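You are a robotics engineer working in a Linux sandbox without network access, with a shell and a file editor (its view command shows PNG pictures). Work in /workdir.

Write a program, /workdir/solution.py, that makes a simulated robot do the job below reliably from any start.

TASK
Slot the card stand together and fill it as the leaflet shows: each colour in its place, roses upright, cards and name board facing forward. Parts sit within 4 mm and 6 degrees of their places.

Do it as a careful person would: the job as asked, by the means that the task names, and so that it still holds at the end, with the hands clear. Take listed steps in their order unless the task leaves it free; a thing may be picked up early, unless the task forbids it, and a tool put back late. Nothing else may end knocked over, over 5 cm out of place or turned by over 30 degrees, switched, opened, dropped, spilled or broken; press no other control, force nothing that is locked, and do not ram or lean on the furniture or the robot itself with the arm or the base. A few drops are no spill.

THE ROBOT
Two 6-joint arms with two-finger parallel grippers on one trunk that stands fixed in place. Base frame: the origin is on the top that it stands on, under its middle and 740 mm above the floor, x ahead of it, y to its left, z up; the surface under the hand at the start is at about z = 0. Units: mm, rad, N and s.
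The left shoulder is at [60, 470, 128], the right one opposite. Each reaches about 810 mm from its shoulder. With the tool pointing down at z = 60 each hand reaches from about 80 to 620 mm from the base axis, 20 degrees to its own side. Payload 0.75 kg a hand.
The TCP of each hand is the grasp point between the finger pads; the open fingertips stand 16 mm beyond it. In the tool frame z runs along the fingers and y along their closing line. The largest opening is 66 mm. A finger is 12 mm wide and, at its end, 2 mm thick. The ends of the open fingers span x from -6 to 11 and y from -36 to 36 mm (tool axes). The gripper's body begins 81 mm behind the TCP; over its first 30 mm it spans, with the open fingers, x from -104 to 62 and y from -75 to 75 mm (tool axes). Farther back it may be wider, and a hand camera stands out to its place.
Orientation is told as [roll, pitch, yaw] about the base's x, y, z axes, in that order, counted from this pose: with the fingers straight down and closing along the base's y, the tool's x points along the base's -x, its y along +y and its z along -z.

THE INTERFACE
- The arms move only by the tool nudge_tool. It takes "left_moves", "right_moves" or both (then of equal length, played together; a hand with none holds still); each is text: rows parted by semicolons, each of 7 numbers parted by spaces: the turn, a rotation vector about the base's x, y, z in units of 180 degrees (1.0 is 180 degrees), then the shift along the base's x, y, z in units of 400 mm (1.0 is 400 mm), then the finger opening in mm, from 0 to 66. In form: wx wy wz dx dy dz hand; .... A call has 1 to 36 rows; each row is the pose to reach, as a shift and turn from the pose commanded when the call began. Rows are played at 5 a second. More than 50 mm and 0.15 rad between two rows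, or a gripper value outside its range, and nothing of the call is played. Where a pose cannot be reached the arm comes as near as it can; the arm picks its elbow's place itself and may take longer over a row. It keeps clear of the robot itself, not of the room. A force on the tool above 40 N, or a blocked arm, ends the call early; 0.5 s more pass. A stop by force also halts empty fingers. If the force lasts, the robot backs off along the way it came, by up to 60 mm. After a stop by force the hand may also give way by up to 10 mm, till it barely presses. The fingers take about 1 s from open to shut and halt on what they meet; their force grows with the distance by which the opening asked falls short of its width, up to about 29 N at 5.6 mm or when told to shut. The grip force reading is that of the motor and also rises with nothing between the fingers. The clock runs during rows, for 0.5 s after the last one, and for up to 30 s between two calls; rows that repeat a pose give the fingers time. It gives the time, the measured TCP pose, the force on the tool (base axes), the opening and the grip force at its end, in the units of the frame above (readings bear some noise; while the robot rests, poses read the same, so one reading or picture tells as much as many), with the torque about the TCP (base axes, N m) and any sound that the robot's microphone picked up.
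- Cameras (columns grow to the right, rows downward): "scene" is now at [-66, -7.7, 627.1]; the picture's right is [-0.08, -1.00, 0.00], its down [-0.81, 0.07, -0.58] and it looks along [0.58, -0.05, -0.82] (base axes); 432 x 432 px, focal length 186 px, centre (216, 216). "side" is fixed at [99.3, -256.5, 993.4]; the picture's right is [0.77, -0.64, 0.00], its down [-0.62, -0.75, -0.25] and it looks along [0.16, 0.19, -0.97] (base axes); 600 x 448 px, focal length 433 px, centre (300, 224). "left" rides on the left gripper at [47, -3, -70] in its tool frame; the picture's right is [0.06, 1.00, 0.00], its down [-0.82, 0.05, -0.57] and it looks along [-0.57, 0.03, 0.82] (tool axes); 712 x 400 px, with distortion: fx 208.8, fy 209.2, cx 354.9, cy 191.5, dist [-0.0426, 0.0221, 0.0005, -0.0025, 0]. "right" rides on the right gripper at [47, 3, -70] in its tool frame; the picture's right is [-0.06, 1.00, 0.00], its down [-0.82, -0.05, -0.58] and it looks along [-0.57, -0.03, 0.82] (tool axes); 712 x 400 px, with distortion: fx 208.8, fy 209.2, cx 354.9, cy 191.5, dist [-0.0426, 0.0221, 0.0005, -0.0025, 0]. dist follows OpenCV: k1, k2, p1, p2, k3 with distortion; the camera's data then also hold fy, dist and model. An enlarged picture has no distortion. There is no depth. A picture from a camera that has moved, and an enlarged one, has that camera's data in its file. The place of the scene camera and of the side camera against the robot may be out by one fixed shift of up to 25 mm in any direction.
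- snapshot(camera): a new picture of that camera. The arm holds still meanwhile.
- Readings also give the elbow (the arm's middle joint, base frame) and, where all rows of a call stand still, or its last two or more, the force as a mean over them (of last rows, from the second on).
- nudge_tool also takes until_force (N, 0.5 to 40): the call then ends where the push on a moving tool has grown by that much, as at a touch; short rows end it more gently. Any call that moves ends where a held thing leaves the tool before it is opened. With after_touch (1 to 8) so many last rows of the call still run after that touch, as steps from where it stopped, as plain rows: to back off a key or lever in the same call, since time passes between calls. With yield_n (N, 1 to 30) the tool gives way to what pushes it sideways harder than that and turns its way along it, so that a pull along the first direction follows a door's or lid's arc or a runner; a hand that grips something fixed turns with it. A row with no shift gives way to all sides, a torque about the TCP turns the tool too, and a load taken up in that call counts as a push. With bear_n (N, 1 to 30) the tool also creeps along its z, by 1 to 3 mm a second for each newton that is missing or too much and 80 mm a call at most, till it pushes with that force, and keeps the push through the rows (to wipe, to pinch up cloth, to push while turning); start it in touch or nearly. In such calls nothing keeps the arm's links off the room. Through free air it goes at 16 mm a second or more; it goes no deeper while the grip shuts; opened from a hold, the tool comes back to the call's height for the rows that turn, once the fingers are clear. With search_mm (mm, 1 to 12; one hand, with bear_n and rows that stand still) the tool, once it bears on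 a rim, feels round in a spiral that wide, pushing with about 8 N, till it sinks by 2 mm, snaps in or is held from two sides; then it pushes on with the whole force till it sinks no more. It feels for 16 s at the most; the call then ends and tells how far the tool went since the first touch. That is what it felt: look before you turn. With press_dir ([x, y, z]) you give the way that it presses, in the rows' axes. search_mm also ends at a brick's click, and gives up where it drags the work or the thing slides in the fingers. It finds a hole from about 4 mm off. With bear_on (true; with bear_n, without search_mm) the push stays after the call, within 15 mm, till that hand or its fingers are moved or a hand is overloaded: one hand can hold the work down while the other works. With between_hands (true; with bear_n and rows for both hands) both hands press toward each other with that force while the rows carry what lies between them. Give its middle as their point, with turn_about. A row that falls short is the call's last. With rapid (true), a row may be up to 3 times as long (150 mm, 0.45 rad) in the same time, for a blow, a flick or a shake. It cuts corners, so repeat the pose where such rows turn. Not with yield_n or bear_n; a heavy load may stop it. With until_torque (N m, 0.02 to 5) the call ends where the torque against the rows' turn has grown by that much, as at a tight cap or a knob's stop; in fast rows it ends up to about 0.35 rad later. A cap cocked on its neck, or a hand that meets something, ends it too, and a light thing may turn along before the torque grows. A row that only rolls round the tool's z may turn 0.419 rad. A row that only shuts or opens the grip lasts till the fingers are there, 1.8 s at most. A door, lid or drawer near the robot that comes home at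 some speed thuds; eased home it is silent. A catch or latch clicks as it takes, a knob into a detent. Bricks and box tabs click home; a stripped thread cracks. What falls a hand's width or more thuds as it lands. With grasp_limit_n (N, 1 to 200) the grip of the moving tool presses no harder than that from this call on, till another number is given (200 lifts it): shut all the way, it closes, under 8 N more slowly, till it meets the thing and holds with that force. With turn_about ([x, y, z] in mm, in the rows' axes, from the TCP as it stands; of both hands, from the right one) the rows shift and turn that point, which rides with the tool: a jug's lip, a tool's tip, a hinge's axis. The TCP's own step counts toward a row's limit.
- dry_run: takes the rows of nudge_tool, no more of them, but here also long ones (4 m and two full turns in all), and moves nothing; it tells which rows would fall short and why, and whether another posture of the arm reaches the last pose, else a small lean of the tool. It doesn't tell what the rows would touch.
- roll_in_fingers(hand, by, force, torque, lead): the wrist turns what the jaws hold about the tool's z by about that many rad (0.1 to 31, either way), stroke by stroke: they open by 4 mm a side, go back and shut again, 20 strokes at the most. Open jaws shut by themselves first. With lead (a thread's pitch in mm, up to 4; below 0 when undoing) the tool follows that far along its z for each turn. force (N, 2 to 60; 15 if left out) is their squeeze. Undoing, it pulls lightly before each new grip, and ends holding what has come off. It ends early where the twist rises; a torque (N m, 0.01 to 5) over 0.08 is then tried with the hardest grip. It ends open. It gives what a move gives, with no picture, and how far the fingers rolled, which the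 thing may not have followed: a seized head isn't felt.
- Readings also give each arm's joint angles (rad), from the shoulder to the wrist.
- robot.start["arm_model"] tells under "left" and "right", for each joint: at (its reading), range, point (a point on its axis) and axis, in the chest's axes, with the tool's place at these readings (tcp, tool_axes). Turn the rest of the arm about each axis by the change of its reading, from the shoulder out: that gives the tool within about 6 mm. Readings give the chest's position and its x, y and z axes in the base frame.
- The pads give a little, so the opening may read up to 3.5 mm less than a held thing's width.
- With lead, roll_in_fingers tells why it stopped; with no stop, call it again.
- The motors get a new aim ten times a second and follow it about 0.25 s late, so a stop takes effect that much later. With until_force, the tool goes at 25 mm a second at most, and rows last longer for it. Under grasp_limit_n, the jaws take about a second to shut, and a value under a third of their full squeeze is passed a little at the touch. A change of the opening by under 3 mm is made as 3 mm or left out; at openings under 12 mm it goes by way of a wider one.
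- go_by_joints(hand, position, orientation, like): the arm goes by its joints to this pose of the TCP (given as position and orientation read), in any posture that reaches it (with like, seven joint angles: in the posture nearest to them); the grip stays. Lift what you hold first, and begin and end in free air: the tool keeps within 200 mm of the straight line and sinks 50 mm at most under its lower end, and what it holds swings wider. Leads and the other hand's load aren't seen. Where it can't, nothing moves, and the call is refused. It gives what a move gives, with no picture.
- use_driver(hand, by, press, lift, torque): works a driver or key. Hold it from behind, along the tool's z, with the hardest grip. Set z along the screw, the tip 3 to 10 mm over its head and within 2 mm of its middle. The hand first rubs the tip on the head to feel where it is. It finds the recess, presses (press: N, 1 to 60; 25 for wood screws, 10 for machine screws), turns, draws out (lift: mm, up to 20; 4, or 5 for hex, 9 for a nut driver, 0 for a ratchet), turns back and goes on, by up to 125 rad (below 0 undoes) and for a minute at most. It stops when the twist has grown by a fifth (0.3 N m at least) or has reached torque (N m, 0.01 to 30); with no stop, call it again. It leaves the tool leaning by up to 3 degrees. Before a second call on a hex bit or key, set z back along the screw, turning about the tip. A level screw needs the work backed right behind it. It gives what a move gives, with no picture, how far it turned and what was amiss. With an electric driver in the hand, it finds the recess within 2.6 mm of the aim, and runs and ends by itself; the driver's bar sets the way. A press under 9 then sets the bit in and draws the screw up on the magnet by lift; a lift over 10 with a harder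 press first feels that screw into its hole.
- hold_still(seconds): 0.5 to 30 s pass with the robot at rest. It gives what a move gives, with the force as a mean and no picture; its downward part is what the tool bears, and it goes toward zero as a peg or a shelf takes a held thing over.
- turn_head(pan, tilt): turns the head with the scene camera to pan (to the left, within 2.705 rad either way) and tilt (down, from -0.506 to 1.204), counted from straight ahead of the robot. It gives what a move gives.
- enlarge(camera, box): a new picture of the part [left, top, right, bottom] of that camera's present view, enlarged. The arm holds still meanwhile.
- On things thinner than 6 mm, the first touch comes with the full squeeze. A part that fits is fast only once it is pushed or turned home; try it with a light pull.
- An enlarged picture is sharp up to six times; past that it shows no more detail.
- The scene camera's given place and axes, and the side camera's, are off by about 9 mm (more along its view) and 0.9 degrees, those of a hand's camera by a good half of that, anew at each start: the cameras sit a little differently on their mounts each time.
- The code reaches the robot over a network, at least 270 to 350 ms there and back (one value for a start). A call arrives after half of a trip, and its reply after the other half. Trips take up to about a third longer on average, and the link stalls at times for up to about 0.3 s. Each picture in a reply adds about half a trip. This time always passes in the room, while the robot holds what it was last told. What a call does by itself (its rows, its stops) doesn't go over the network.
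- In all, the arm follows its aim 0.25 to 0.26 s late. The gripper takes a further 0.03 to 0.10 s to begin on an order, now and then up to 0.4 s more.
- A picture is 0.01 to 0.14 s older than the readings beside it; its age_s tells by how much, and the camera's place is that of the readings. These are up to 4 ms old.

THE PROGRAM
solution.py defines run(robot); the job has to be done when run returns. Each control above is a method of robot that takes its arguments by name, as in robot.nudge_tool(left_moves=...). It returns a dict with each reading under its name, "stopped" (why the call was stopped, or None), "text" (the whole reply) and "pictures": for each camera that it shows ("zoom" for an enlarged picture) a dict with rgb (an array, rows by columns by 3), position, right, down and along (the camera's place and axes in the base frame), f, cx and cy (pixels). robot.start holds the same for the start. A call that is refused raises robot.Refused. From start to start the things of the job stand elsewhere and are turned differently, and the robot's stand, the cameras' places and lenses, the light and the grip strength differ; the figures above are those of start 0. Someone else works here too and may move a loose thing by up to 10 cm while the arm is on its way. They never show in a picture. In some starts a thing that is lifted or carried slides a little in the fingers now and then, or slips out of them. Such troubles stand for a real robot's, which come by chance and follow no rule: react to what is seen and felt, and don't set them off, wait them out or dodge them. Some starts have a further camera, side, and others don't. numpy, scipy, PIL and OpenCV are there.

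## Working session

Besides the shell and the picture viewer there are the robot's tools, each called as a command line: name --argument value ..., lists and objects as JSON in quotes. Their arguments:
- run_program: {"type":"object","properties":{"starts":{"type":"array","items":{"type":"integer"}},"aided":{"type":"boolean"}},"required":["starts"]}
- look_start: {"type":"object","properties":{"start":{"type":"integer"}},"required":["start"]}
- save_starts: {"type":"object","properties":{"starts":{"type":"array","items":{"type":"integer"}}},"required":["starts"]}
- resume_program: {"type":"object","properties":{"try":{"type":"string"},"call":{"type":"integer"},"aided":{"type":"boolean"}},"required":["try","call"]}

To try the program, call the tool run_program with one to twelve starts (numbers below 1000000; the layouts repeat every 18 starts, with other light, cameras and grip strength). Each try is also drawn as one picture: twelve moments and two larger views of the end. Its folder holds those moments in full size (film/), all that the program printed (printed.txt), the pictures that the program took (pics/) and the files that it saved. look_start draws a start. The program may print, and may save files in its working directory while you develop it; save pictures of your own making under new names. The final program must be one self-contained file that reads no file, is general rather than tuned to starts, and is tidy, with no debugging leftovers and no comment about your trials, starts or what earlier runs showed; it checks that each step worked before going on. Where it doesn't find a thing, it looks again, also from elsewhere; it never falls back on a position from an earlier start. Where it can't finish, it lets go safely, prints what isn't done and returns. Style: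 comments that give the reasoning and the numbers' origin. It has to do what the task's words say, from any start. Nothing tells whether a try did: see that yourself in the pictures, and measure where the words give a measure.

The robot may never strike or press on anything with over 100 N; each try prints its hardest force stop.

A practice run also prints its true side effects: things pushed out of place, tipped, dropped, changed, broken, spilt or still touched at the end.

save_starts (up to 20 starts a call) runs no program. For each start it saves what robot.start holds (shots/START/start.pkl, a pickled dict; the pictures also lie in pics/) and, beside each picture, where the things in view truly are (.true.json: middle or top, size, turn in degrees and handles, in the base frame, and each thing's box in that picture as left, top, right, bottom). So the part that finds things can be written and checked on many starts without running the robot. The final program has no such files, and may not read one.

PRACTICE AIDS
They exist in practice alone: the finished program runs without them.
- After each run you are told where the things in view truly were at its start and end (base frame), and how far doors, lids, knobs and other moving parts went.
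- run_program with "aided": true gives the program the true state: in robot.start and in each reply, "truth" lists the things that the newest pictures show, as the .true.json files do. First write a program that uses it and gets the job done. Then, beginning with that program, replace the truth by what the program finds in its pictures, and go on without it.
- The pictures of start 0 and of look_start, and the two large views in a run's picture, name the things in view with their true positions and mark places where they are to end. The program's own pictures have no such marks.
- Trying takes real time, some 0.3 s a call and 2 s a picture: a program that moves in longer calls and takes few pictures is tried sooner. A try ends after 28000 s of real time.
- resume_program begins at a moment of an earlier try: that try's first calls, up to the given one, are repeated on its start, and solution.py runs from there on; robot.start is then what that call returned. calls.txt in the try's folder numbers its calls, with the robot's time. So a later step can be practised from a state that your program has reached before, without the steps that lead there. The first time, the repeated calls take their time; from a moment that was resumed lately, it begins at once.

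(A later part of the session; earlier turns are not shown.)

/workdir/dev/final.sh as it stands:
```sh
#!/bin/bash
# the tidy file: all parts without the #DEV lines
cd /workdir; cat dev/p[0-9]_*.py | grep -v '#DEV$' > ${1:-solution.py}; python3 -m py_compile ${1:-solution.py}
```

run_program --starts '[109,111,112,114,115,117,118,119,120,122,125,134]'

```text
start 109: the program ran to its end; ended at 1174 s after 620 calls; force stops 0; side effects: none; picture: runs/038_start109/film.png
truly, at the start (base frame, mm): card stand base middle [369.0, -80.0, 10.0], turned -178.0 degrees; stepped side panel middle [508.0, 138.0, 64.0], turned -157.0 degrees; stepped side panel middle [548.0, 155.0, 64.0], turned -157.0 degrees; card ledge middle [198.0, -284.0, 15.0], turned -86.0 degrees; card ledge middle [291.0, -292.0, 15.0], turned -93.0 degrees; card ledge middle [359.0, -298.0, 15.0], turned -100.0 degrees; name board middle [425.0, -325.0, 21.0], turned -89.0 degrees; back rail middle [467.0, -324.0, 25.0], turned -89.0 degrees; greeting card middle [296.0, 128.0, 50.0], turned -81.0 degrees; greeting card middle [339.0, 244.0, 50.0], turned -81.0 degrees; greeting card middle [232.0, 119.0, 50.0], turned -81.0 degrees; greeting card middle [351.0, 137.0, 50.0], turned -81.0 degrees; greeting card middle [216.0, 225.0, 50.0], turned -81.0 degrees; greeting card middle [280.0, 235.0, 50.0], turned -81.0 degrees; wide slotted block middle [286.0, 181.0, 10.0], turned -81.0 degrees; low slotted block middle [446.0, -324.0, 7.0], turned -89.0 degrees
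truly, at the end (base frame, mm): card stand base middle [369.0, -80.0, 10.0], turned -178.0 degrees; stepped side panel middle [439.0, -77.0, 65.0], turned -178.0 degrees; stepped side panel middle [299.0, -83.0, 65.0], turned -178.0 degrees; card ledge middle [369.0, -77.0, 68.0], turned 2.0 degrees; card ledge middle [370.0, -110.0, 98.0], turned 3.0 degrees; card ledge middle [367.0, -45.0, 38.0], turned 3.0 degrees; name board middle [367.0, -21.0, 36.0], turned -178.0 degrees; back rail middle [371.0, -135.0, 114.0], turned -178.0 degrees; greeting card middle [417.0, -40.0, 80.0], turned -177.0 degrees; greeting card middle [317.0, -45.0, 80.0], turned -177.0 degrees; greeting card middle [420.0, -72.0, 110.0], turned -178.0 degrees; greeting card middle [319.0, -77.0, 110.0], turned -178.0 degrees; greeting card middle [419.0, -105.0, 140.0], turned -177.0 degrees; greeting card middle [319.0, -110.0, 140.0], turned -177.0 degrees; long locking wedge middle [294.0, 435.0, 11.0], turned -90.0 degrees; letterpress chase middle [319.0, 600.0, 10.0], turned -90.0 degrees
DONE

start 111: the program ran to its end; ended at 1130 s after 633 calls; force stops 0; side effects: none; picture: runs/038_start111/film.png
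truly, at the start (base frame, mm): card stand base middle [193.0, -29.0, 10.0], turned -2.0 degrees; stepped side panel middle [566.0, 187.0, 64.0], turned -157.0 degrees; stepped side panel middle [606.0, 205.0, 64.0], turned -157.0 degrees; card ledge middle [184.0, -285.0, 15.0], turned -128.0 degrees; card ledge middle [305.0, -261.0, 15.0], turned 80.0 degrees; card ledge middle [375.0, -250.0, 15.0], turned -91.0 degrees; name board middle [425.0, -248.0, 21.0], turned -97.0 degrees; back rail middle [467.0, -254.0, 25.0], turned -97.0 degrees; greeting card middle [295.0, 156.0, 50.0], turned -91.0 degrees; greeting card middle [357.0, 263.0, 50.0], turned -91.0 degrees; greeting card middle [231.0, 157.0, 50.0], turned -91.0 degrees; greeting card middle [351.0, 155.0, 50.0], turned -91.0 degrees; greeting card middle [232.0, 265.0, 50.0], turned -91.0 degrees; greeting card middle [297.0, 264.0, 50.0], turned -91.0 degrees; wide slotted block middle [294.0, 210.0, 10.0], turned -91.0 degrees; low slotted block middle [446.0, -251.0, 7.0], turned -97.0 degrees
truly, at the end (base frame, mm): card stand base middle [193.0, -30.0, 10.0], turned -2.0 degrees; stepped side panel middle [263.0, -32.0, 65.0], turned 179.0 degrees; stepped side panel middle [123.0, -29.0, 65.0], turned 179.0 degrees; card ledge middle [193.0, 5.0, 38.0], turned -1.0 degrees; card ledge middle [192.0, -61.0, 98.0], turned 179.0 degrees; card ledge middle [193.0, -28.0, 68.0], turned -2.0 degrees; name board middle [194.0, 29.0, 36.0], turned 178.0 degrees; back rail middle [191.0, -85.0, 114.0], turned 178.0 degrees; greeting card middle [244.0, 7.0, 80.0], turned 179.0 degrees; greeting card middle [144.0, 9.0, 80.0], turned 179.0 degrees; greeting card middle [244.0, -27.0, 110.0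], turned 178.0 degrees; greeting card middle [143.0, -24.0, 110.0], turned 178.0 degrees; greeting card middle [242.0, -59.0, 140.0], turned 179.0 degrees; greeting card middle [143.0, -57.0, 140.0], turned 179.0 degrees; short locking wedge middle [294.0, 500.0, 11.0], turned -90.0 degrees; long locking wedge middle [294.0, 585.0, 11.0], turned -90.0 degrees
DONE

start 112: the program ran to its end; ended at 1031 s after 590 calls; force stops 0; side effects: none; picture: runs/038_start112/film.png
truly, at the start (base frame, mm): card stand base middle [255.0, 3.0, 10.0], turned 105.0 degrees; stepped side panel middle [465.0, 245.0, 64.0], turned 142.0 degrees; stepped side panel middle [499.0, 218.0, 64.0], turned 142.0 degrees; card ledge middle [106.0, -225.0, 15.0], turned 88.0 degrees; card ledge middle [269.0, -274.0, 15.0], turned -76.0 degrees; card ledge middle [365.0, -307.0, 15.0], turned -89.0 degrees; name board middle [419.0, -267.0, 21.0], turned -86.0 degrees; back rail middle [461.0, -265.0, 25.0], turned -86.0 degrees; greeting card middle [280.0, 237.0, 50.0], turned -104.0 degrees; greeting card middle [365.0, 327.0, 50.0], turned -104.0 degrees; greeting card middle [217.0, 253.0, 50.0], turned -104.0 degrees; greeting card middle [333.0, 223.0, 50.0], turned -104.0 degrees; greeting card middle [244.0, 358.0, 50.0], turned -104.0 degrees; greeting card middle [307.0, 342.0, 50.0], turned -104.0 degrees; wide slotted block middle [291.0, 290.0, 10.0], turned -104.0 degrees; low slotted block middle [440.0, -266.0, 7.0], turned -86.0 degrees
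truly, at the end (base frame, mm): card stand base middle [255.0, 4.0, 10.0], turned 105.0 degrees; stepped side panel middle [273.0, -63.0, 65.0], turned -75.0 degrees; stepped side panel middle [237.0, 72.0, 65.0], turned -75.0 degrees; card ledge middle [252.0, 4.0, 68.0], turned -75.0 degrees; card ledge middle [284.0, 12.0, 98.0], turned 105.0 degrees; card ledge middle [220.0, -5.0, 38.0], turned 105.0 degrees; name board middle [198.0, -11.0, 36.0], turned -75.0 degrees; back rail middle [308.0, 19.0, 114.0], turned -75.0 degrees; greeting card middle [205.0, 43.0, 80.0], turned -75.0 degrees; greeting card middle [231.0, -54.0, 80.0], turned -75.0 degrees; greeting card middle [237.0, 52.0, 110.0], turned -75.0 degrees; greeting card middle [263.0, -45.0, 110.0], turned -75.0 degrees; greeting card middle [269.0, 60.0, 140.0], turned -75.0 degrees; greeting card middle [295.0, -38.0, 140.0], turned -75.0 degrees; long locking wedge middle [294.0, 535.0, 11.0], turned -90.0 degrees; short locking wedge middle [294.0, 450.0, 11.0], turned -90.0 degrees
DONE

start 114: the program ran to its end; ended at 1033 s after 574 calls; force stops 0; side effects: none; picture: runs/038_start114/film.png
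truly, at the start (base frame, mm): card stand base middle [205.0, -41.0, 10.0], turned -11.0 degrees; stepped side panel middle [507.0, 269.0, 64.0], turned 148.0 degrees; stepped side panel middle [545.0, 246.0, 64.0], turned 148.0 degrees; card ledge middle [161.0, -272.0, 15.0], turned 27.0 degrees; card ledge middle [290.0, -330.0, 15.0], turned 91.0 degrees; card ledge middle [357.0, -310.0, 15.0], turned -82.0 degrees; name board middle [430.0, -295.0, 21.0], turned -85.0 degrees; back rail middle [472.0, -291.0, 25.0], turned -85.0 degrees; greeting card middle [314.0, 235.0, 50.0], turned -60.0 degrees; greeting card middle [312.0, 359.0, 50.0], turned -60.0 degrees; greeting card middle [257.0, 203.0, 50.0], turned -60.0 degrees; greeting card middle [362.0, 263.0, 50.0], turned -60.0 degrees; greeting card middle [204.0, 297.0, 50.0], turned -60.0 degrees; greeting card middle [260.0, 329.0, 50.0], turned -60.0 degrees; wide slotted block middle [285.0, 281.0, 10.0], turned -60.0 degrees; low slotted block middle [451.0, -293.0, 7.0], turned -85.0 degrees
truly, at the end (base frame, mm): card stand base middle [205.0, -41.0, 10.0], turned -11.0 degrees; stepped side panel middle [136.0, -28.0, 65.0], turned 169.0 degrees; stepped side panel middle [273.0, -54.0, 65.0], turned 169.0 degrees; card ledge middle [199.0, -71.0, 98.0], turned 169.0 degrees; card ledge middle [205.0, -38.0, 68.0], turned 169.0 degrees; card ledge middle [211.0, -6.0, 38.0], turned -10.0 degrees; name board middle [215.0, 16.0, 36.0], turned 169.0 degrees; back rail middle [194.0, -95.0, 114.0], turned 169.0 degrees; greeting card middle [261.0, -13.0, 80.0], turned 170.0 degrees; greeting card middle [163.0, 5.0, 80.0], turned 170.0 degrees; greeting card middle [256.0, -45.0, 110.0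], turned 169.0 degrees; greeting card middle [157.0, -27.0, 110.0], turned 169.0 degrees; greeting card middle [249.0, -78.0, 140.0], turned 169.0 degrees; greeting card middle [150.0, -59.0, 140.0], turned 169.0 degrees; long locking wedge middle [294.0, 535.0, 11.0], turned -90.0 degrees; short locking wedge middle [294.0, 450.0, 11.0], turned -90.0 degrees
DONE

start 115: the program ran to its end; ended at 1116 s after 604 calls; force stops 0; side effects: none; picture: runs/038_start115/film.png
truly, at the start (base frame, mm): card stand base middle [221.0, 89.0, 10.0], turned 164.0 degrees; stepped side panel middle [479.0, 343.0, 64.0], turned -154.0 degrees; stepped side panel middle [518.0, 362.0, 64.0], turned -154.0 degrees; card ledge middle [256.0, -182.0, 15.0], turned 98.0 degrees; card ledge middle [312.0, -165.0, 15.0], turned -90.0 degrees; card ledge middle [134.0, -194.0, 15.0], turned -97.0 degrees; name board middle [364.0, -154.0, 21.0], turned -82.0 degrees; back rail middle [405.0, -148.0, 25.0], turned -82.0 degrees; greeting card middle [255.0, 319.0, 50.0], turned -114.0 degrees; greeting card middle [353.0, 394.0, 50.0], turned -114.0 degrees; greeting card middle [195.0, 345.0, 50.0], turned -114.0 degrees; greeting card middle [305.0, 297.0, 50.0], turned -114.0 degrees; greeting card middle [239.0, 444.0, 50.0], turned -114.0 degrees; greeting card middle [298.0, 418.0, 50.0], turned -114.0 degrees; low slotted block middle [385.0, -151.0, 7.0], turned -82.0 degrees; wide slotted block middle [274.0, 370.0, 10.0], turned -114.0 degrees
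truly, at the end (base frame, mm): card stand base middle [221.0, 90.0, 10.0], turned 164.0 degrees; stepped side panel middle [289.0, 71.0, 65.0], turned -16.0 degrees; stepped side panel middle [154.0, 109.0, 65.0], turned -16.0 degrees; card ledge middle [229.0, 119.0, 98.0], turned -16.0 degrees; card ledge middle [212.0, 56.0, 38.0], turned 164.0 degrees; card ledge middle [220.0, 87.0, 68.0], turned -16.0 degrees; name board middle [206.0, 33.0, 36.0], turned -16.0 degrees; back rail middle [236.0, 143.0, 114.0], turned -16.0 degrees; greeting card middle [164.0, 67.0, 80.0], turned -16.0 degrees; greeting card middle [260.0, 40.0, 80.0], turned -16.0 degrees; greeting card middle [173.0, 98.0, 110.0], turned -16.0 degrees; greeting card middle [268.0, 71.0, 110.0], turned -16.0 degrees; greeting card middle [181.0, 130.0, 140.0], turned -16.0 degrees; greeting card middle [277.0, 103.0, 140.0], turned -16.0 degrees; short locking wedge middle [294.0, 550.0, 11.0], turned -90.0 degrees; double bearing block middle [184.0, -565.0, 18.0], turned -90.0 degrees
DONE

start 117: the program ran to its end; ended at 1128 s after 622 calls; force stops 0; side effects: none; picture: runs/038_start117/film.png
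truly, at the start (base frame, mm): card stand base middle [274.0, -32.0, 10.0], turned 175.0 degrees; stepped side panel middle [525.0, 195.0, 64.0], turned -166.0 degrees; stepped side panel middle [568.0, 206.0, 64.0], turned -166.0 degrees; card ledge middle [127.0, -243.0, 15.0], turned 90.0 degrees; card ledge middle [298.0, -276.0, 15.0], turned -84.0 degrees; card ledge middle [387.0, -264.0, 15.0], turned -84.0 degrees; name board middle [448.0, -272.0, 21.0], turned -83.0 degrees; back rail middle [490.0, -266.0, 25.0], turned -83.0 degrees; greeting card middle [246.0, 208.0, 50.0], turned -63.0 degrees; greeting card middle [252.0, 332.0, 50.0], turned -63.0 degrees; greeting card middle [188.0, 179.0, 50.0], turned -63.0 degrees; greeting card middle [296.0, 233.0, 50.0], turned -63.0 degrees; greeting card middle [140.0, 276.0, 50.0], turned -63.0 degrees; greeting card middle [198.0, 305.0, 50.0], turned -63.0 degrees; wide slotted block middle [220.0, 255.0, 10.0], turned -63.0 degrees; short slotted block middle [547.0, 201.0, 8.0], turned -76.0 degrees
truly, at the end (base frame, mm): card stand base middle [274.0, -32.0, 10.0], turned 175.0 degrees; stepped side panel middle [344.0, -39.0, 65.0], turned 175.0 degrees; stepped side panel middle [204.0, -26.0, 65.0], turned 175.0 degrees; card ledge middle [274.0, -29.0, 68.0], turned 175.0 degrees; card ledge middle [271.0, -62.0, 98.0], turned -5.0 degrees; card ledge middle [278.0, 3.0, 38.0], turned -6.0 degrees; name board middle [279.0, 26.0, 36.0], turned 175.0 degrees; back rail middle [269.0, -87.0, 114.0], turned 175.0 degrees; greeting card middle [328.0, 1.0, 80.0], turned 174.0 degrees; greeting card middle [229.0, 10.0, 80.0], turned 174.0 degrees; greeting card middle [325.0, -32.0, 110.0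], turned 175.0 degrees; greeting card middle [226.0, -22.0, 110.0], turned 175.0 degrees; greeting card middle [322.0, -64.0, 140.0], turned 175.0 degrees; greeting card middle [222.0, -55.0, 140.0], turned 175.0 degrees; long locking wedge middle [294.0, 535.0, 11.0], turned -90.0 degrees; short locking wedge middle [294.0, 450.0, 11.0], turned -90.0 degrees
DONE

start 118: the program ran to its end; ended at 1204 s after 692 calls; force stops 0; side effects: none; picture: runs/038_start118/film.png
truly, at the start (base frame, mm): card stand base middle [338.0, -60.0, 10.0], turned 167.0 degrees; stepped side panel middle [469.0, 151.0, 64.0], turned -170.0 degrees; stepped side panel middle [512.0, 158.0, 64.0], turned -170.0 degrees; card ledge middle [220.0, -332.0, 15.0], turned -88.0 degrees; card ledge middle [28.0, -202.0, 15.0], turned -102.0 degrees; card ledge middle [284.0, -315.0, 15.0], turned -86.0 degrees; name board middle [376.0, -344.0, 21.0], turned -108.0 degrees; back rail middle [416.0, -357.0, 25.0], turned -108.0 degrees; greeting card middle [257.0, 150.0, 50.0], turned -95.0 degrees; greeting card middle [326.0, 252.0, 50.0], turned -95.0 degrees; greeting card middle [193.0, 155.0, 50.0], turned -95.0 degrees; greeting card middle [312.0, 145.0, 50.0], turned -95.0 degrees; greeting card middle [202.0, 263.0, 50.0], turned -95.0 degrees; greeting card middle [267.0, 257.0, 50.0], turned -95.0 degrees; wide slotted block middle [259.0, 204.0, 10.0], turned -95.0 degrees; short slotted block middle [490.0, 155.0, 8.0], turned -80.0 degrees
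truly, at the end (base frame, mm): card stand base middle [338.0, -60.0, 10.0], turned 167.0 degrees; stepped side panel middle [270.0, -44.0, 65.0], turned 167.0 degrees; stepped side panel middle [406.0, -76.0, 65.0], turned 167.0 degrees; card ledge middle [338.0, -57.0, 68.0], turned -13.0 degrees; card ledge middle [330.0, -90.0, 98.0], turned -14.0 degrees; card ledge middle [346.0, -25.0, 38.0], turned -14.0 degrees; name board middle [351.0, -3.0, 36.0], turned 166.0 degrees; back rail middle [325.0, -114.0, 114.0], turned 167.0 degrees; greeting card middle [396.0, -35.0, 80.0], turned 166.0 degrees; greeting card middle [297.0, -12.0, 80.0], turned 166.0 degrees; greeting card middle [387.0, -67.0, 110.0], turned 167.0 degrees; greeting card middle [291.0, -43.0, 110.0], turned 167.0 degrees; greeting card middle [380.0, -99.0, 140.0], turned 166.0 degrees; greeting card middle [283.0, -76.0, 140.0], turned 166.0 degrees; long locking wedge middle [244.0, 485.0, 11.0], turned -90.0 degrees; long spacing bar middle [309.0, 445.0, 8.0], turned -88.0 degrees
DONE

start 119: the program ran to its end; ended at 1096 s after 579 calls; force stops 0; side effects: none; picture: runs/038_start119/film.png
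truly, at the start (base frame, mm): card stand base middle [236.0, -2.0, 10.0], turned -155.0 degrees; stepped side panel middle [385.0, 268.0, 64.0], turned -179.0 degrees; stepped side panel middle [429.0, 269.0, 64.0], turned -179.0 degrees; card ledge middle [135.0, -276.0, 15.0], turned -87.0 degrees; card ledge middle [192.0, -244.0, 15.0], turned -94.0 degrees; card ledge middle [280.0, -298.0, 15.0], turned -84.0 degrees; name board middle [380.0, -292.0, 21.0], turned -101.0 degrees; back rail middle [421.0, -300.0, 25.0], turned -101.0 degrees; greeting card middle [268.0, 216.0, 50.0], turned -78.0 degrees; greeting card middle [305.0, 334.0, 50.0], turned -78.0 degrees; greeting card middle [205.0, 203.0, 50.0], turned -78.0 degrees; greeting card middle [322.0, 228.0, 50.0], turned -78.0 degrees; greeting card middle [183.0, 309.0, 50.0], turned -78.0 degrees; greeting card middle [246.0, 322.0, 50.0], turned -78.0 degrees; wide slotted block middle [255.0, 269.0, 10.0], turned -78.0 degrees; short slotted block middle [407.0, 269.0, 8.0], turned -89.0 degrees
truly, at the end (base frame, mm): card stand base middle [236.0, -2.0, 10.0], turned -155.0 degrees; stepped side panel middle [173.0, -32.0, 65.0], turned -155.0 degrees; stepped side panel middle [300.0, 27.0, 65.0], turned -155.0 degrees; card ledge middle [249.0, -30.0, 98.0], turned 25.0 degrees; card ledge middle [221.0, 30.0, 38.0], turned -155.0 degrees; card ledge middle [235.0, 0.0, 68.0], turned 25.0 degrees; name board middle [212.0, 51.0, 36.0], turned -155.0 degrees; back rail middle [259.0, -53.0, 114.0], turned -155.0 degrees; greeting card middle [266.0, 53.0, 80.0], turned -155.0 degrees; greeting card middle [176.0, 11.0, 80.0], turned -155.0 degrees; greeting card middle [280.0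, 24.0, 110.0], turned -155.0 degrees; greeting card middle [190.0, -18.0, 110.0], turned -155.0 degrees; greeting card middle [294.0, -6.0, 140.0], turned -155.0 degrees; greeting card middle [204.0, -49.0, 140.0], turned -155.0 degrees; long spacing bar middle [309.0, 495.0, 8.0], turned -88.0 degrees; long locking wedge middle [244.0, 535.0, 11.0], turned -90.0 degrees
DONE

start 120: the program ran to its end; ended at 1059 s after 592 calls; force stops 0; side effects: none; picture: runs/038_start120/film.png
truly, at the start (base frame, mm): card stand base middle [207.0, -2.0, 10.0], turned 165.0 degrees; stepped side panel middle [496.0, 230.0, 64.0], turned 151.0 degrees; stepped side panel middle [535.0, 209.0, 64.0], turned 151.0 degrees; card ledge middle [62.0, -224.0, 15.0], turned 122.0 degrees; card ledge middle [232.0, -265.0, 15.0], turned -88.0 degrees; card ledge middle [421.0, -4.0, 15.0], turned -111.0 degrees; name board middle [372.0, -301.0, 21.0], turned -76.0 degrees; back rail middle [413.0, -290.0, 25.0], turned -76.0 degrees; greeting card middle [220.0, 203.0, 50.0], turned -104.0 degrees; greeting card middle [304.0, 294.0, 50.0], turned -104.0 degrees; greeting card middle [157.0, 218.0, 50.0], turned -104.0 degrees; greeting card middle [274.0, 190.0, 50.0], turned -104.0 degrees; greeting card middle [182.0, 323.0, 50.0], turned -104.0 degrees; greeting card middle [245.0, 308.0, 50.0], turned -104.0 degrees; short slotted block middle [516.0, 220.0, 8.0], turned -119.0 degrees; wide slotted block middle [230.0, 256.0, 10.0], turned -104.0 degrees
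truly, at the end (base frame, mm): card stand base middle [207.0, -2.0, 10.0], turned 165.0 degrees; stepped side panel middle [274.0, -19.0, 65.0], turned -15.0 degrees; stepped side panel middle [139.0, 16.0, 65.0], turned -15.0 degrees; card ledge middle [198.0, -36.0, 38.0], turned -15.0 degrees; card ledge middle [214.0, 28.0, 98.0], turned 165.0 degrees; card ledge middle [206.0, -4.0, 68.0], turned 165.0 degrees; name board middle [192.0, -59.0, 36.0], turned -15.0 degrees; back rail middle [221.0, 52.0, 114.0], turned -15.0 degrees; greeting card middle [150.0, -25.0, 80.0], turned -15.0 degrees; greeting card middle [246.0, -51.0, 80.0], turned -15.0 degrees; greeting card middle [157.0, 6.0, 110.0], turned -15.0 degrees; greeting card middle [253.0, -19.0, 110.0], turned -15.0 degrees; greeting card middle [165.0, 38.0, 140.0], turned -15.0 degrees; greeting card middle [261.0, 13.0, 140.0], turned -15.0 degrees; long spacing bar middle [309.0, 495.0, 8.0], turned -88.0 degrees; long locking wedge middle [244.0, 535.0, 11.0], turned -90.0 degrees
DONE

start 122: the program ran to its end; ended at 1259 s after 652 calls; force stops 0; side effects: none; picture: runs/038_start122/film.png
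truly, at the start (base frame, mm): card stand base middle [234.0, 90.0, 10.0], turned -176.0 degrees; stepped side panel middle [441.0, 369.0, 64.0], turned 140.0 degrees; stepped side panel middle [475.0, 341.0, 64.0], turned 140.0 degrees; card ledge middle [144.0, -140.0, 15.0], turned -32.0 degrees; card ledge middle [294.0, -207.0, 15.0], turned -82.0 degrees; card ledge middle [362.0, -167.0, 15.0], turned -88.0 degrees; name board middle [418.0, -151.0, 21.0], turned -96.0 degrees; back rail middle [460.0, -155.0, 25.0], turned -96.0 degrees; greeting card middle [215.0, 313.0, 50.0], turned -112.0 degrees; greeting card middle [311.0, 391.0, 50.0], turned -112.0 degrees; greeting card middle [155.0, 337.0, 50.0], turned -112.0 degrees; greeting card middle [267.0, 292.0, 50.0], turned -112.0 degrees; greeting card middle [195.0, 437.0, 50.0], turned -112.0 degrees; greeting card middle [256.0, 413.0, 50.0], turned -112.0 degrees; low slotted block middle [439.0, -153.0, 7.0], turned -96.0 degrees; card stand leaflet middle [596.0, 2.0, 133.0], turned -90.0 degrees
truly, at the end (base frame, mm): card stand base middle [234.0, 90.0, 10.0], turned -176.0 degrees; stepped side panel middle [304.0, 94.0, 65.0], turned 4.0 degrees; stepped side panel middle [164.0, 85.0, 65.0], turned 4.0 degrees; card ledge middle [232.0, 120.0, 98.0], turned 4.0 degrees; card ledge middle [237.0, 54.0, 38.0], turned -176.0 degrees; card ledge middle [234.0, 87.0, 68.0], turned 4.0 degrees; name board middle [238.0, 31.0, 36.0], turned 4.0 degrees; back rail middle [230.0, 145.0, 114.0], turned 4.0 degrees; greeting card middle [186.0, 48.0, 80.0], turned 4.0 degrees; greeting card middle [287.0, 55.0, 80.0], turned 4.0 degrees; greeting card middle [185.0, 81.0, 110.0], turned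 4.0 degrees; greeting card middle [284.0, 88.0, 110.0], turned 4.0 degrees; greeting card middle [183.0, 114.0, 140.0], turned 4.0 degrees; greeting card middle [283.0, 121.0, 140.0], turned 4.0 degrees; short locking wedge middle [294.0, 550.0, 11.0], turned -90.0 degrees; double bearing block middle [184.0, -565.0, 18.0], turned -90.0 degrees
Setback: the back rail is not where it was
DONE

start 125: the program ran to its end; ended at 1062 s after 584 calls; force stops 0; side effects: none; picture: runs/038_start125/film.png
truly, at the start (base frame, mm): card stand base middle [270.0, -33.0, 10.0], turned -14.0 degrees; stepped side panel middle [446.0, 215.0, 64.0], turned 175.0 degrees; stepped side panel middle [490.0, 211.0, 64.0], turned 175.0 degrees; card ledge middle [111.0, -291.0, 15.0], turned -9.0 degrees; card ledge middle [256.0, -282.0, 15.0], turned -95.0 degrees; card ledge middle [327.0, -297.0, 15.0], turned -90.0 degrees; name board middle [391.0, -314.0, 21.0], turned -75.0 degrees; back rail middle [431.0, -303.0, 25.0], turned -75.0 degrees; greeting card middle [246.0, 171.0, 50.0], turned -84.0 degrees; greeting card middle [295.0, 284.0, 50.0], turned -84.0 degrees; greeting card middle [181.0, 164.0, 50.0], turned -84.0 degrees; greeting card middle [301.0, 176.0, 50.0], turned -84.0 degrees; greeting card middle [170.0, 272.0, 50.0], turned -84.0 degrees; greeting card middle [235.0, 278.0, 50.0], turned -84.0 degrees; wide slotted block middle [238.0, 224.0, 10.0], turned -84.0 degrees; low slotted block middle [411.0, -308.0, 7.0], turned -75.0 degrees
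truly, at the end (base frame, mm): card stand base middle [270.0, -33.0, 10.0], turned -15.0 degrees; stepped side panel middle [202.0, -15.0, 65.0], turned 165.0 degrees; stepped side panel middle [338.0, -50.0, 65.0], turned 165.0 degrees; card ledge middle [263.0, -62.0, 98.0], turned 165.0 degrees; card ledge middle [271.0, -30.0, 68.0], turned -15.0 degrees; card ledge middle [279.0, 2.0, 38.0], turned 165.0 degrees; name board middle [285.0, 24.0, 36.0], turned 165.0 degrees; back rail middle [256.0, -86.0, 114.0], turned 165.0 degrees; greeting card middle [327.0, -8.0, 80.0], turned 165.0 degrees; greeting card middle [231.0, 17.0, 80.0], turned 165.0 degrees; greeting card middle [319.0, -40.0, 110.0], turned 165.0 degrees; greeting card middle [223.0, -15.0, 110.0], turned 165.0 degrees; greeting card middle [311.0, -72.0, 140.0], turned 165.0 degrees; greeting card middle [214.0, -47.0, 140.0], turned 165.0 degrees; long locking wedge middle [244.0, 485.0, 11.0], turned -90.0 degrees; long spacing bar middle [309.0, 445.0, 8.0], turned -88.0 degrees
DONE

start 134: the program ran to its end; ended at 1068 s after 613 calls; force stops 0; side effects: none; picture: runs/038_start134/film.png
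truly, at the start (base frame, mm): card stand base middle [193.0, -51.0, 10.0], turned 4.0 degrees; stepped side panel middle [506.0, 192.0, 64.0], turned -165.0 degrees; stepped side panel middle [549.0, 203.0, 64.0], turned -165.0 degrees; card ledge middle [176.0, -271.0, 15.0], turned -14.0 degrees; card ledge middle [312.0, -265.0, 15.0], turned -90.0 degrees; card ledge middle [372.0, -322.0, 15.0], turned 86.0 degrees; name board middle [428.0, -265.0, 21.0], turned -90.0 degrees; back rail middle [470.0, -265.0, 25.0], turned -90.0 degrees; greeting card middle [217.0, 136.0, 50.0], turned -122.0 degrees; greeting card middle [325.0, 196.0, 50.0], turned -122.0 degrees; greeting card middle [162.0, 170.0, 50.0], turned -122.0 degrees; greeting card middle [264.0, 107.0, 50.0], turned -122.0 degrees; greeting card middle [219.0, 262.0, 50.0], turned -122.0 degrees; greeting card middle [274.0, 228.0, 50.0], turned -122.0 degrees; wide slotted block middle [244.0, 183.0, 10.0], turned -122.0 degrees; low slotted block middle [449.0, -265.0, 7.0], turned -90.0 degrees
truly, at the end (base frame, mm): card stand base middle [193.0, -52.0, 10.0], turned 4.0 degrees; stepped side panel middle [123.0, -57.0, 65.0], turned -176.0 degrees; stepped side panel middle [262.0, -48.0, 65.0], turned -176.0 degrees; card ledge middle [192.0, -50.0, 68.0], turned 4.0 degrees; card ledge middle [195.0, -83.0, 98.0], turned 4.0 degrees; card ledge middle [190.0, -17.0, 38.0], turned -176.0 degrees; name board middle [189.0, 6.0, 36.0], turned -176.0 degrees; back rail middle [196.0, -108.0, 114.0], turned -176.0 degrees; greeting card middle [240.0, -16.0, 80.0], turned -176.0 degrees; greeting card middle [141.0, -18.0, 80.0], turned -176.0 degrees; greeting card middle [242.0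, -44.0, 110.0], turned -176.0 degrees; greeting card middle [143.0, -50.0, 110.0], turned -176.0 degrees; greeting card middle [245.0, -77.0, 140.0], turned -176.0 degrees; greeting card middle [144.0, -83.0, 140.0], turned -176.0 degrees; long locking wedge middle [294.0, 535.0, 11.0], turned -90.0 degrees; short locking wedge middle [294.0, 450.0, 11.0], turned -90.0 degrees
DONE
```

```bash
cd /workdir; ls runs/038_start134; cat runs/038_start134/printed.txt; grep -E 'PLACED|=====' runs/038_start134/log.txt | tail -12 | cut -c1-100; echo; grep -h 'PLACED.*card' runs/03[378]_*/log.txt | sed -E 's/.*attempts [0-9]+ \[//; s/\].*//' | awk '{y=$2-45*sin($4*3.14159/180); n++; if($4<0)b++; if(y>2)print "back", $0, y} END{print n,b}'; grep -E -B2 SETBACK runs/038_start122/log.txt | cut -c1-200; grep -c CAUGHT runs/038_*/log.txt | tr '\n' ' '
```

```text
calls.txt
film
film.png
fit
log.txt
pics
printed.txt
solution.py
state
DONE
===== purple card r 3.7 34/81/50 74.968075457
PLACED purple card attempts 1 [-1.04  0.81  0.54  3.79  0.02  0.14] (np.float64(0.9487179487179487),
===== red card l 4.3 -34/77/-30>34/77/10@[ 350 -110  125] 81.192682227
PLACED red card attempts 1 [-0.15  0.12  0.46  3.01  0.18 -0.03] (np.float64(0.9874739039665971), np
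===== blue card l 0.4 17/77/10 85.813882796
PLACED blue card attempts 1 [ 0.33  1.04  0.39  4.16  0.03 -0.02] (np.float64(0.8913043478260869), n
===== green card l 0.0 0/77/0 89.540384051
PLACED green card attempts 1 [-0.54  0.99  0.31  4.32 -0.32 -0.16] (np.float64(0.7753120665742025), 
===== pink card l 0.1 0/77/0 99.951478485
PLACED pink card attempts 1 [ 1.31 -1.35  0.65  2.12 -0.66  0.25] (np.float64(0.8849557522123894), n
===== yellow card l 0.1 0/77/0 105.15950688
PLACED yellow card attempts 1 [-0.18  0.77  0.05  3.3  -0.45  0.07] (np.float64(0.8212435233160622),

192 
   creep [-0.32  0.28  0.51 -0.02 -0.04 -0.03] left
 fit 81 grasp-confirm rank0 back r 0.53/38 ledge 0.96/97
SETBACK Failed('the back rail is not where it was')
runs/038_start109/log.txt:2 runs/038_start111/log.txt:3 runs/038_start112/log.txt:1 runs/038_start114/log.txt:0 runs/038_start115/log.txt:0 runs/038_start117/log.txt:3 runs/038_start118/log.txt:7 runs/038_start119/log.txt:0 runs/038_start120/log.txt:0 runs/038_start122/log.txt:2 runs/038_start125/log.txt:0 runs/038_start134/log.txt:2 
```

View /workdir/runs/038_start134/film.png

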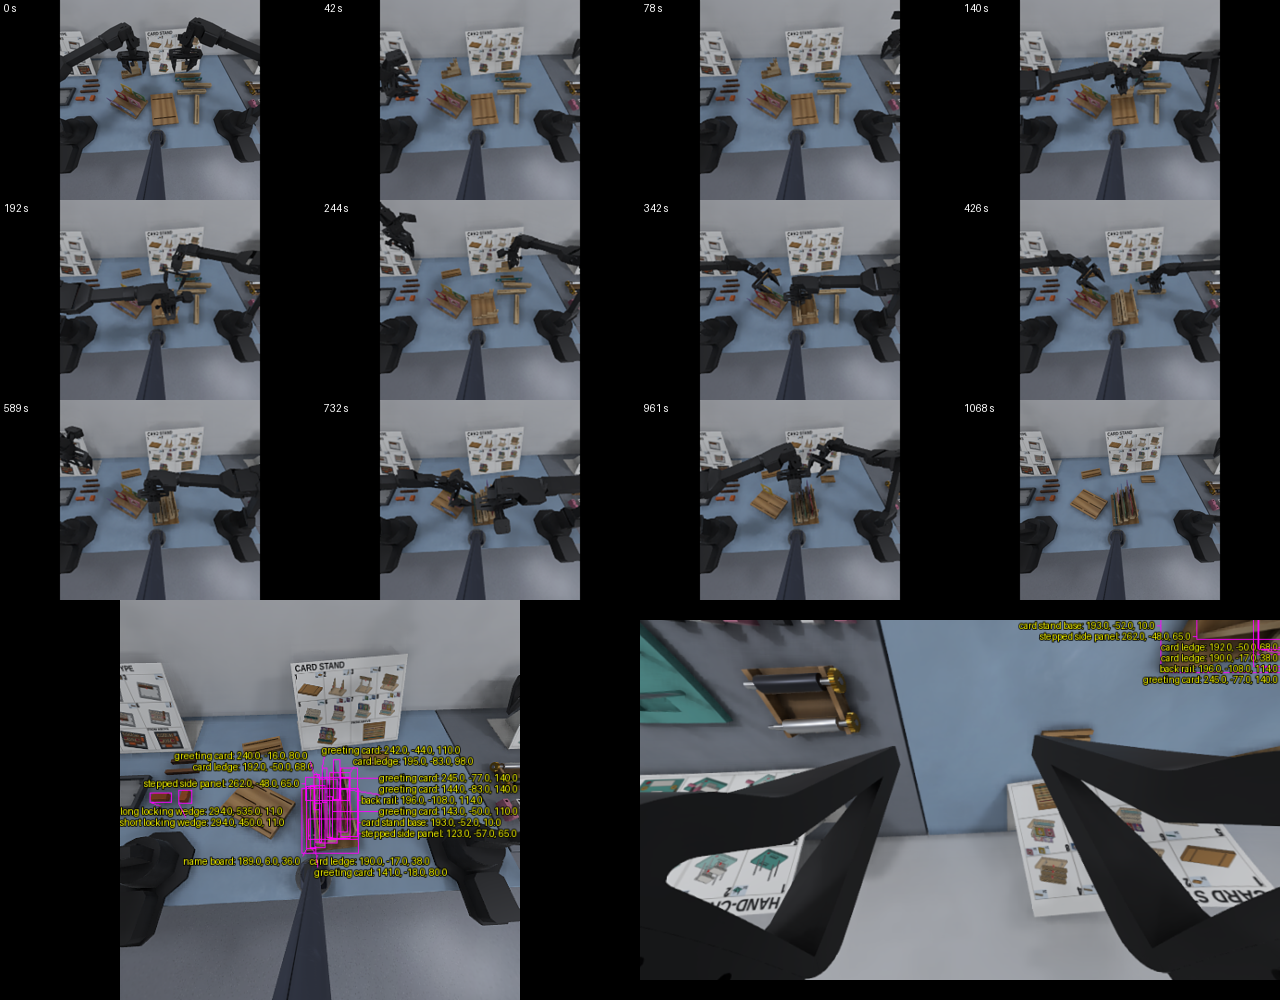

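```bash
cd /workdir && cp solution.py bak/solution_dev_038.py && dev/final.sh /tmp/final.py; python3 /tmp/unused.py; wc /tmp/final.py; sed -n 1,260p /tmp/final.py
```

```text
once: ['__len__', 'would', 'which', 'run']
attrs set()
undefined set()
  2595  16255 133976 /tmp/final.py
"""Slots the card stand together and fills it as its leaflet shows.

The slots leave 0.4 mm of play a side, while the arms' readings are out by some millimetres and
degrees. So the program keeps a model of all parts, arms and cameras, and fits its edges to
enlarged pictures before and after each step:

1. With the arms parked, the scene camera finds the base, the parts and the blocks that hold them.
2. Each hand's camera looks at these from three postures, which tells that arm's errors.
3. For each step of the leaflet, a grasp is chosen with which one hand reaches both the part and
   its place; failing that, the part changes hands in mid-air.
4. The other hand's camera watches while the part is lined up and lowered. A part that catches
   is lifted and lined up again; one that has gone in is checked where it sits.
5. After any setback the hands draw back and everything is looked for afresh, fallen parts too.
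"""

import contextlib
import functools
import itertools
from dataclasses import dataclass, replace

import cv2
import numpy as np
from scipy.optimize import linear_sum_assignment
from scipy.sparse import csr_array
from scipy.sparse.csgraph import dijkstra
from scipy.spatial.transform import Rotation

cv2.setNumThreads(1)
DEG = np.pi / 180
UP = np.array([0.0, 0, 1])
HALF_TURN = np.diag([-1.0, -1, 1, 1])
ANY_TURNS = Rotation.random(500, random_state=0).as_matrix()


# ----------------------------------------------------------------------------
# Poses (4 x 4 matrices, mm)
# ----------------------------------------------------------------------------

def turn(vector):
    return cv2.Rodrigues(np.asarray(vector, float))[0]


def turn_vector(matrix):
    return Rotation.from_matrix(matrix[:3, :3]).as_rotvec()


def pose(place=(0, 0, 0), rotation=(0, 0, 0)):
    """The pose with this place and rotation (a matrix or a rotation vector)."""
    out = np.eye(4)
    out[:3, :3] = rotation if np.ndim(rotation) == 2 else turn(rotation)
    out[:3, 3] = place
    return out


def poses_about(pivot, rotations, places):
    """A stack of poses with these rotations that put a point of the posed thing at these places."""
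    out = np.tile(np.eye(4), (len(rotations), 1, 1))
    out[:, :3, :3], out[:, :3, 3] = rotations, places - rotations @ pivot
    return out


def all_poses(pivot, rotations, places):
    """The same, for every rotation at every place."""
    return poses_about(pivot, np.repeat(rotations, len(places), axis=0), np.tile(places, (len(rotations), 1)))


def flat(x, y, yaw, z=0.0):
    return pose((x, y, z), (0, 0, yaw))


def inv(p):
    return pose(-p[:3, :3].T @ p[:3, 3], p[:3, :3].T)


def apply(p, points):
    return np.asarray(points, float) @ p[:3, :3].T + p[:3, 3]


def carried(poses, pieces):
    """Pieces (m, 8, 3) at each of n poses: (n, m, 8, 3)."""
    return pieces @ np.swapaxes(poses[:, None, :3, :3], -1, -2) + poses[:, None, None, :3, 3]


def shifted(p, shift):
    return pose(shift) @ p


def backed(tool, far):
    """A tool pose drawn back along its fingers."""
    return tool @ pose((0, 0, -far))


def twist(p):
    return np.r_[p[:3, 3], turn_vector(p)]


def adjoint(p):
    """Carries a small shift and turn from a pose's own axes into those it is given in."""
    out = np.zeros((6, 6))
    x, y, z = p[:3, 3]
    out[:3, :3] = out[3:, 3:] = p[:3, :3]
    out[:3, 3:] = np.array([[0, -z, y], [z, 0, -x], [-y, x, 0]]) @ p[:3, :3]
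    return out


def angle_between(a, b):
    return np.linalg.norm(turn_vector(inv(a) @ b))


def yaw_of(p):
    return np.arctan2(p[1, 0], p[0, 0])


def unit(v):
    return v / np.maximum(np.linalg.norm(v, axis=-1, keepdims=True), 1e-9)


def between(a, b, share):
    """The pose that lies this share of the way from a to b."""
    step = turn_vector(b[:3, :3] @ a[:3, :3].T)
    return pose(a[:3, 3] + share * (b[:3, 3] - a[:3, 3]), turn(share * step) @ a[:3, :3])


# ----------------------------------------------------------------------------
# Shapes: unions of convex six-sided pieces
# ----------------------------------------------------------------------------

CORNER_BITS = np.array(list(itertools.product((0, 1), repeat=3)))
PIECE_EDGES = [(a, a | bit) for a in range(8) for bit in (1, 2, 4) if not a & bit]


def taper(low, high, z0, z1):
    """A piece with the section low = (x0, x1, y0, y1) at z0 and high at z1."""
    return np.array([[(low, high)[k][i], (low, high)[k][2 + j], (z0, z1)[k]]
                     for i, j, k in CORNER_BITS], float)


def box(x0, x1, y0, y1, z0, z1):
    return taper((x0, x1, y0, y1), (x0, x1, y0, y1), z0, z1)


def planes_of(piece):
    """Outward normals and offsets of the six sides."""
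    planes = []
    for axis, end in itertools.product(range(3), (0, 1)):
        side = piece[CORNER_BITS[:, axis] == end]
        normal = unit(np.cross(side[3] - side[0], side[2] - side[1]))
        normal *= np.sign(normal @ (side.mean(0) - piece.mean(0)))
        planes.append([*normal, normal @ side.mean(0)])
    return np.array(planes)


def carve(block, cuts):
    """The boxes that are left of a block when the cuts are taken out of it."""
    left = [tuple(block)]
    for cut in cuts:
        rests = []
        for rest in left:
            rest = list(rest)
            if any(cut[i] >= rest[i + 1] or cut[i + 1] <= rest[i] for i in (0, 2, 4)):
                rests.append(rest)
                continue
            for i in (4, 2, 0):
                if cut[i] > rest[i]:
                    rests.append(rest[:i + 1] + [cut[i]] + rest[i + 2:])
                    rest[i] = cut[i]
                if cut[i + 1] < rest[i + 1]:
                    rests.append(rest[:i] + [cut[i + 1]] + rest[i + 1:])
                    rest[i + 1] = cut[i + 1]
        left = rests
    return [box(*rest) for rest in left]


class Shape:
    """The edges are what pictures are fitted to, the solid what the arms keep clear of,
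    and the plain pieces are where the shape's own colour shows."""

    def __init__(self, pieces, hollows=(), outline=True):
        self.pieces = np.array(pieces)
        self.planes = np.array([planes_of(piece) for piece in pieces])
        self.low = self.pieces.min((0, 1))
        self.high = self.pieces.max((0, 1))
        self.middle = (self.low + self.high) / 2
        self.corners = box(*np.c_[self.low, self.high].ravel())
        self.hull = planes_of(self.corners)[None]
        self.hollows = np.reshape(hollows, (-1, 3, 2))
        self.solid = self.plain = self.pieces
        self.edges = self.find_edges() if outline else np.zeros((0, 2, 3))

    def distance(self, points):
        """How far points lie outside (never too much), below 0 inside."""
        heights = points @ self.planes[..., :3].reshape(-1, 3).T - self.planes[..., 3].ravel()
        return heights.reshape(len(points), -1, 6).max(2).min(1)

    def symmetries(self):
        """The turns about its middle that leave it about the same box to look at."""
        size, turns = self.high - self.low, Rotation.create_group("O").as_matrix().round()
        return poses_about(self.middle, turns[abs(abs(turns) @ size - size).max(1) < 5], self.middle)

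    def find_edges(self):
        """The creases of the union: stretches of the pieces' edges round which
        the solid fills neither half of a small ring nor all of it."""
        ring = (np.arange(16) + 0.5) * np.pi / 8
        lines = {}
        for piece in self.pieces:
            for a, b in piece[PIECE_EDGES]:
                along = unit(b - a)
                across = unit(np.cross(along, np.eye(3)[np.argmin(abs(along))]))
                circle = 0.1 * (np.outer(np.cos(ring), across) + np.outer(np.sin(ring), np.cross(along, across)))
                foot = a - (a @ along) * along
                marks = np.unique(np.clip(self.pieces.reshape(-1, 3) @ along, a @ along, b @ along).round(2))
                for start, end in zip(marks, marks[1:]):
                    filled = (self.distance(foot + (start + end) / 2 * along + circle) < 1e-6).sum()
                    if filled not in (8, 16):
                        lines.setdefault(tuple(np.r_[foot, along].round(3) + 0.0), []).append([start, end])
        edges = []
        for line, spans in lines.items():
            joined = []
            for start, end in sorted(spans):
                if joined and start <= joined[-1][1] + 0.01:
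                    joined[-1][1] = max(end, joined[-1][1])
                else:
                    joined.append([start, end])
            edges += [line[:3] + np.outer(span, line[3:]) for span in joined if span[1] - span[0] > 2]
        return np.array(edges)

    def cast(self, origin, rays):
        """Where rays from one origin first meet the shape: their length factors
        (inf for a miss) and the normals there."""
        reach = np.full(len(rays), np.inf)
        normals = np.zeros((len(rays), 3))
        within = ((origin >= self.low) & (origin <= self.high)).all()
        near = np.flatnonzero(np.isfinite(enter(self.hull, origin, rays)[0][:, 0]) | within)
        if len(near):
            lengths, sides = enter(self.planes, origin, rays[near])
            first = lengths.argmin(1)
            rows = np.arange(len(near))
            reach[near] = lengths[rows, first]
            normals[near] = self.planes[first, sides[rows, first], :3]
        return reach, normals


def enter(planes, origin, rays):
    """For each ray and convex piece: where it goes in, and through which side."""
    slopes = (rays @ planes[..., :3].reshape(-1, 3).T).reshape(len(rays), -1, 6)
    slopes[slopes == 0] = 1e-12
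    crossings = (planes[..., 3] - planes[..., :3] @ origin) / slopes
    inward = np.where(slopes < 0, crossings, -np.inf)
    first = inward.max(2)
    last = np.where(slopes > 0, crossings, np.inf).min(2)
    return np.where((first <= last) & (first > 0), first, np.inf), inward.argmax(2)


def slotted(width, depth, height, slots=(), notches=()):
    """A block on its bottom centre. Slots (x, y, length, width, depth) are cut
    from above, notches (x, width, depth) from below and right across."""
    cuts = [(x - a / 2, x + a / 2, y - b / 2, y + b / 2, height - d, height + 1) for x, y, a, b, d in slots]
    under = [(x - a / 2, x + a / 2, -depth, depth, -1, d) for x, a, d in notches]
    shape = Shape(carve((-width / 2, width / 2, -depth / 2, depth / 2, 0, height), cuts + under), cuts)
```

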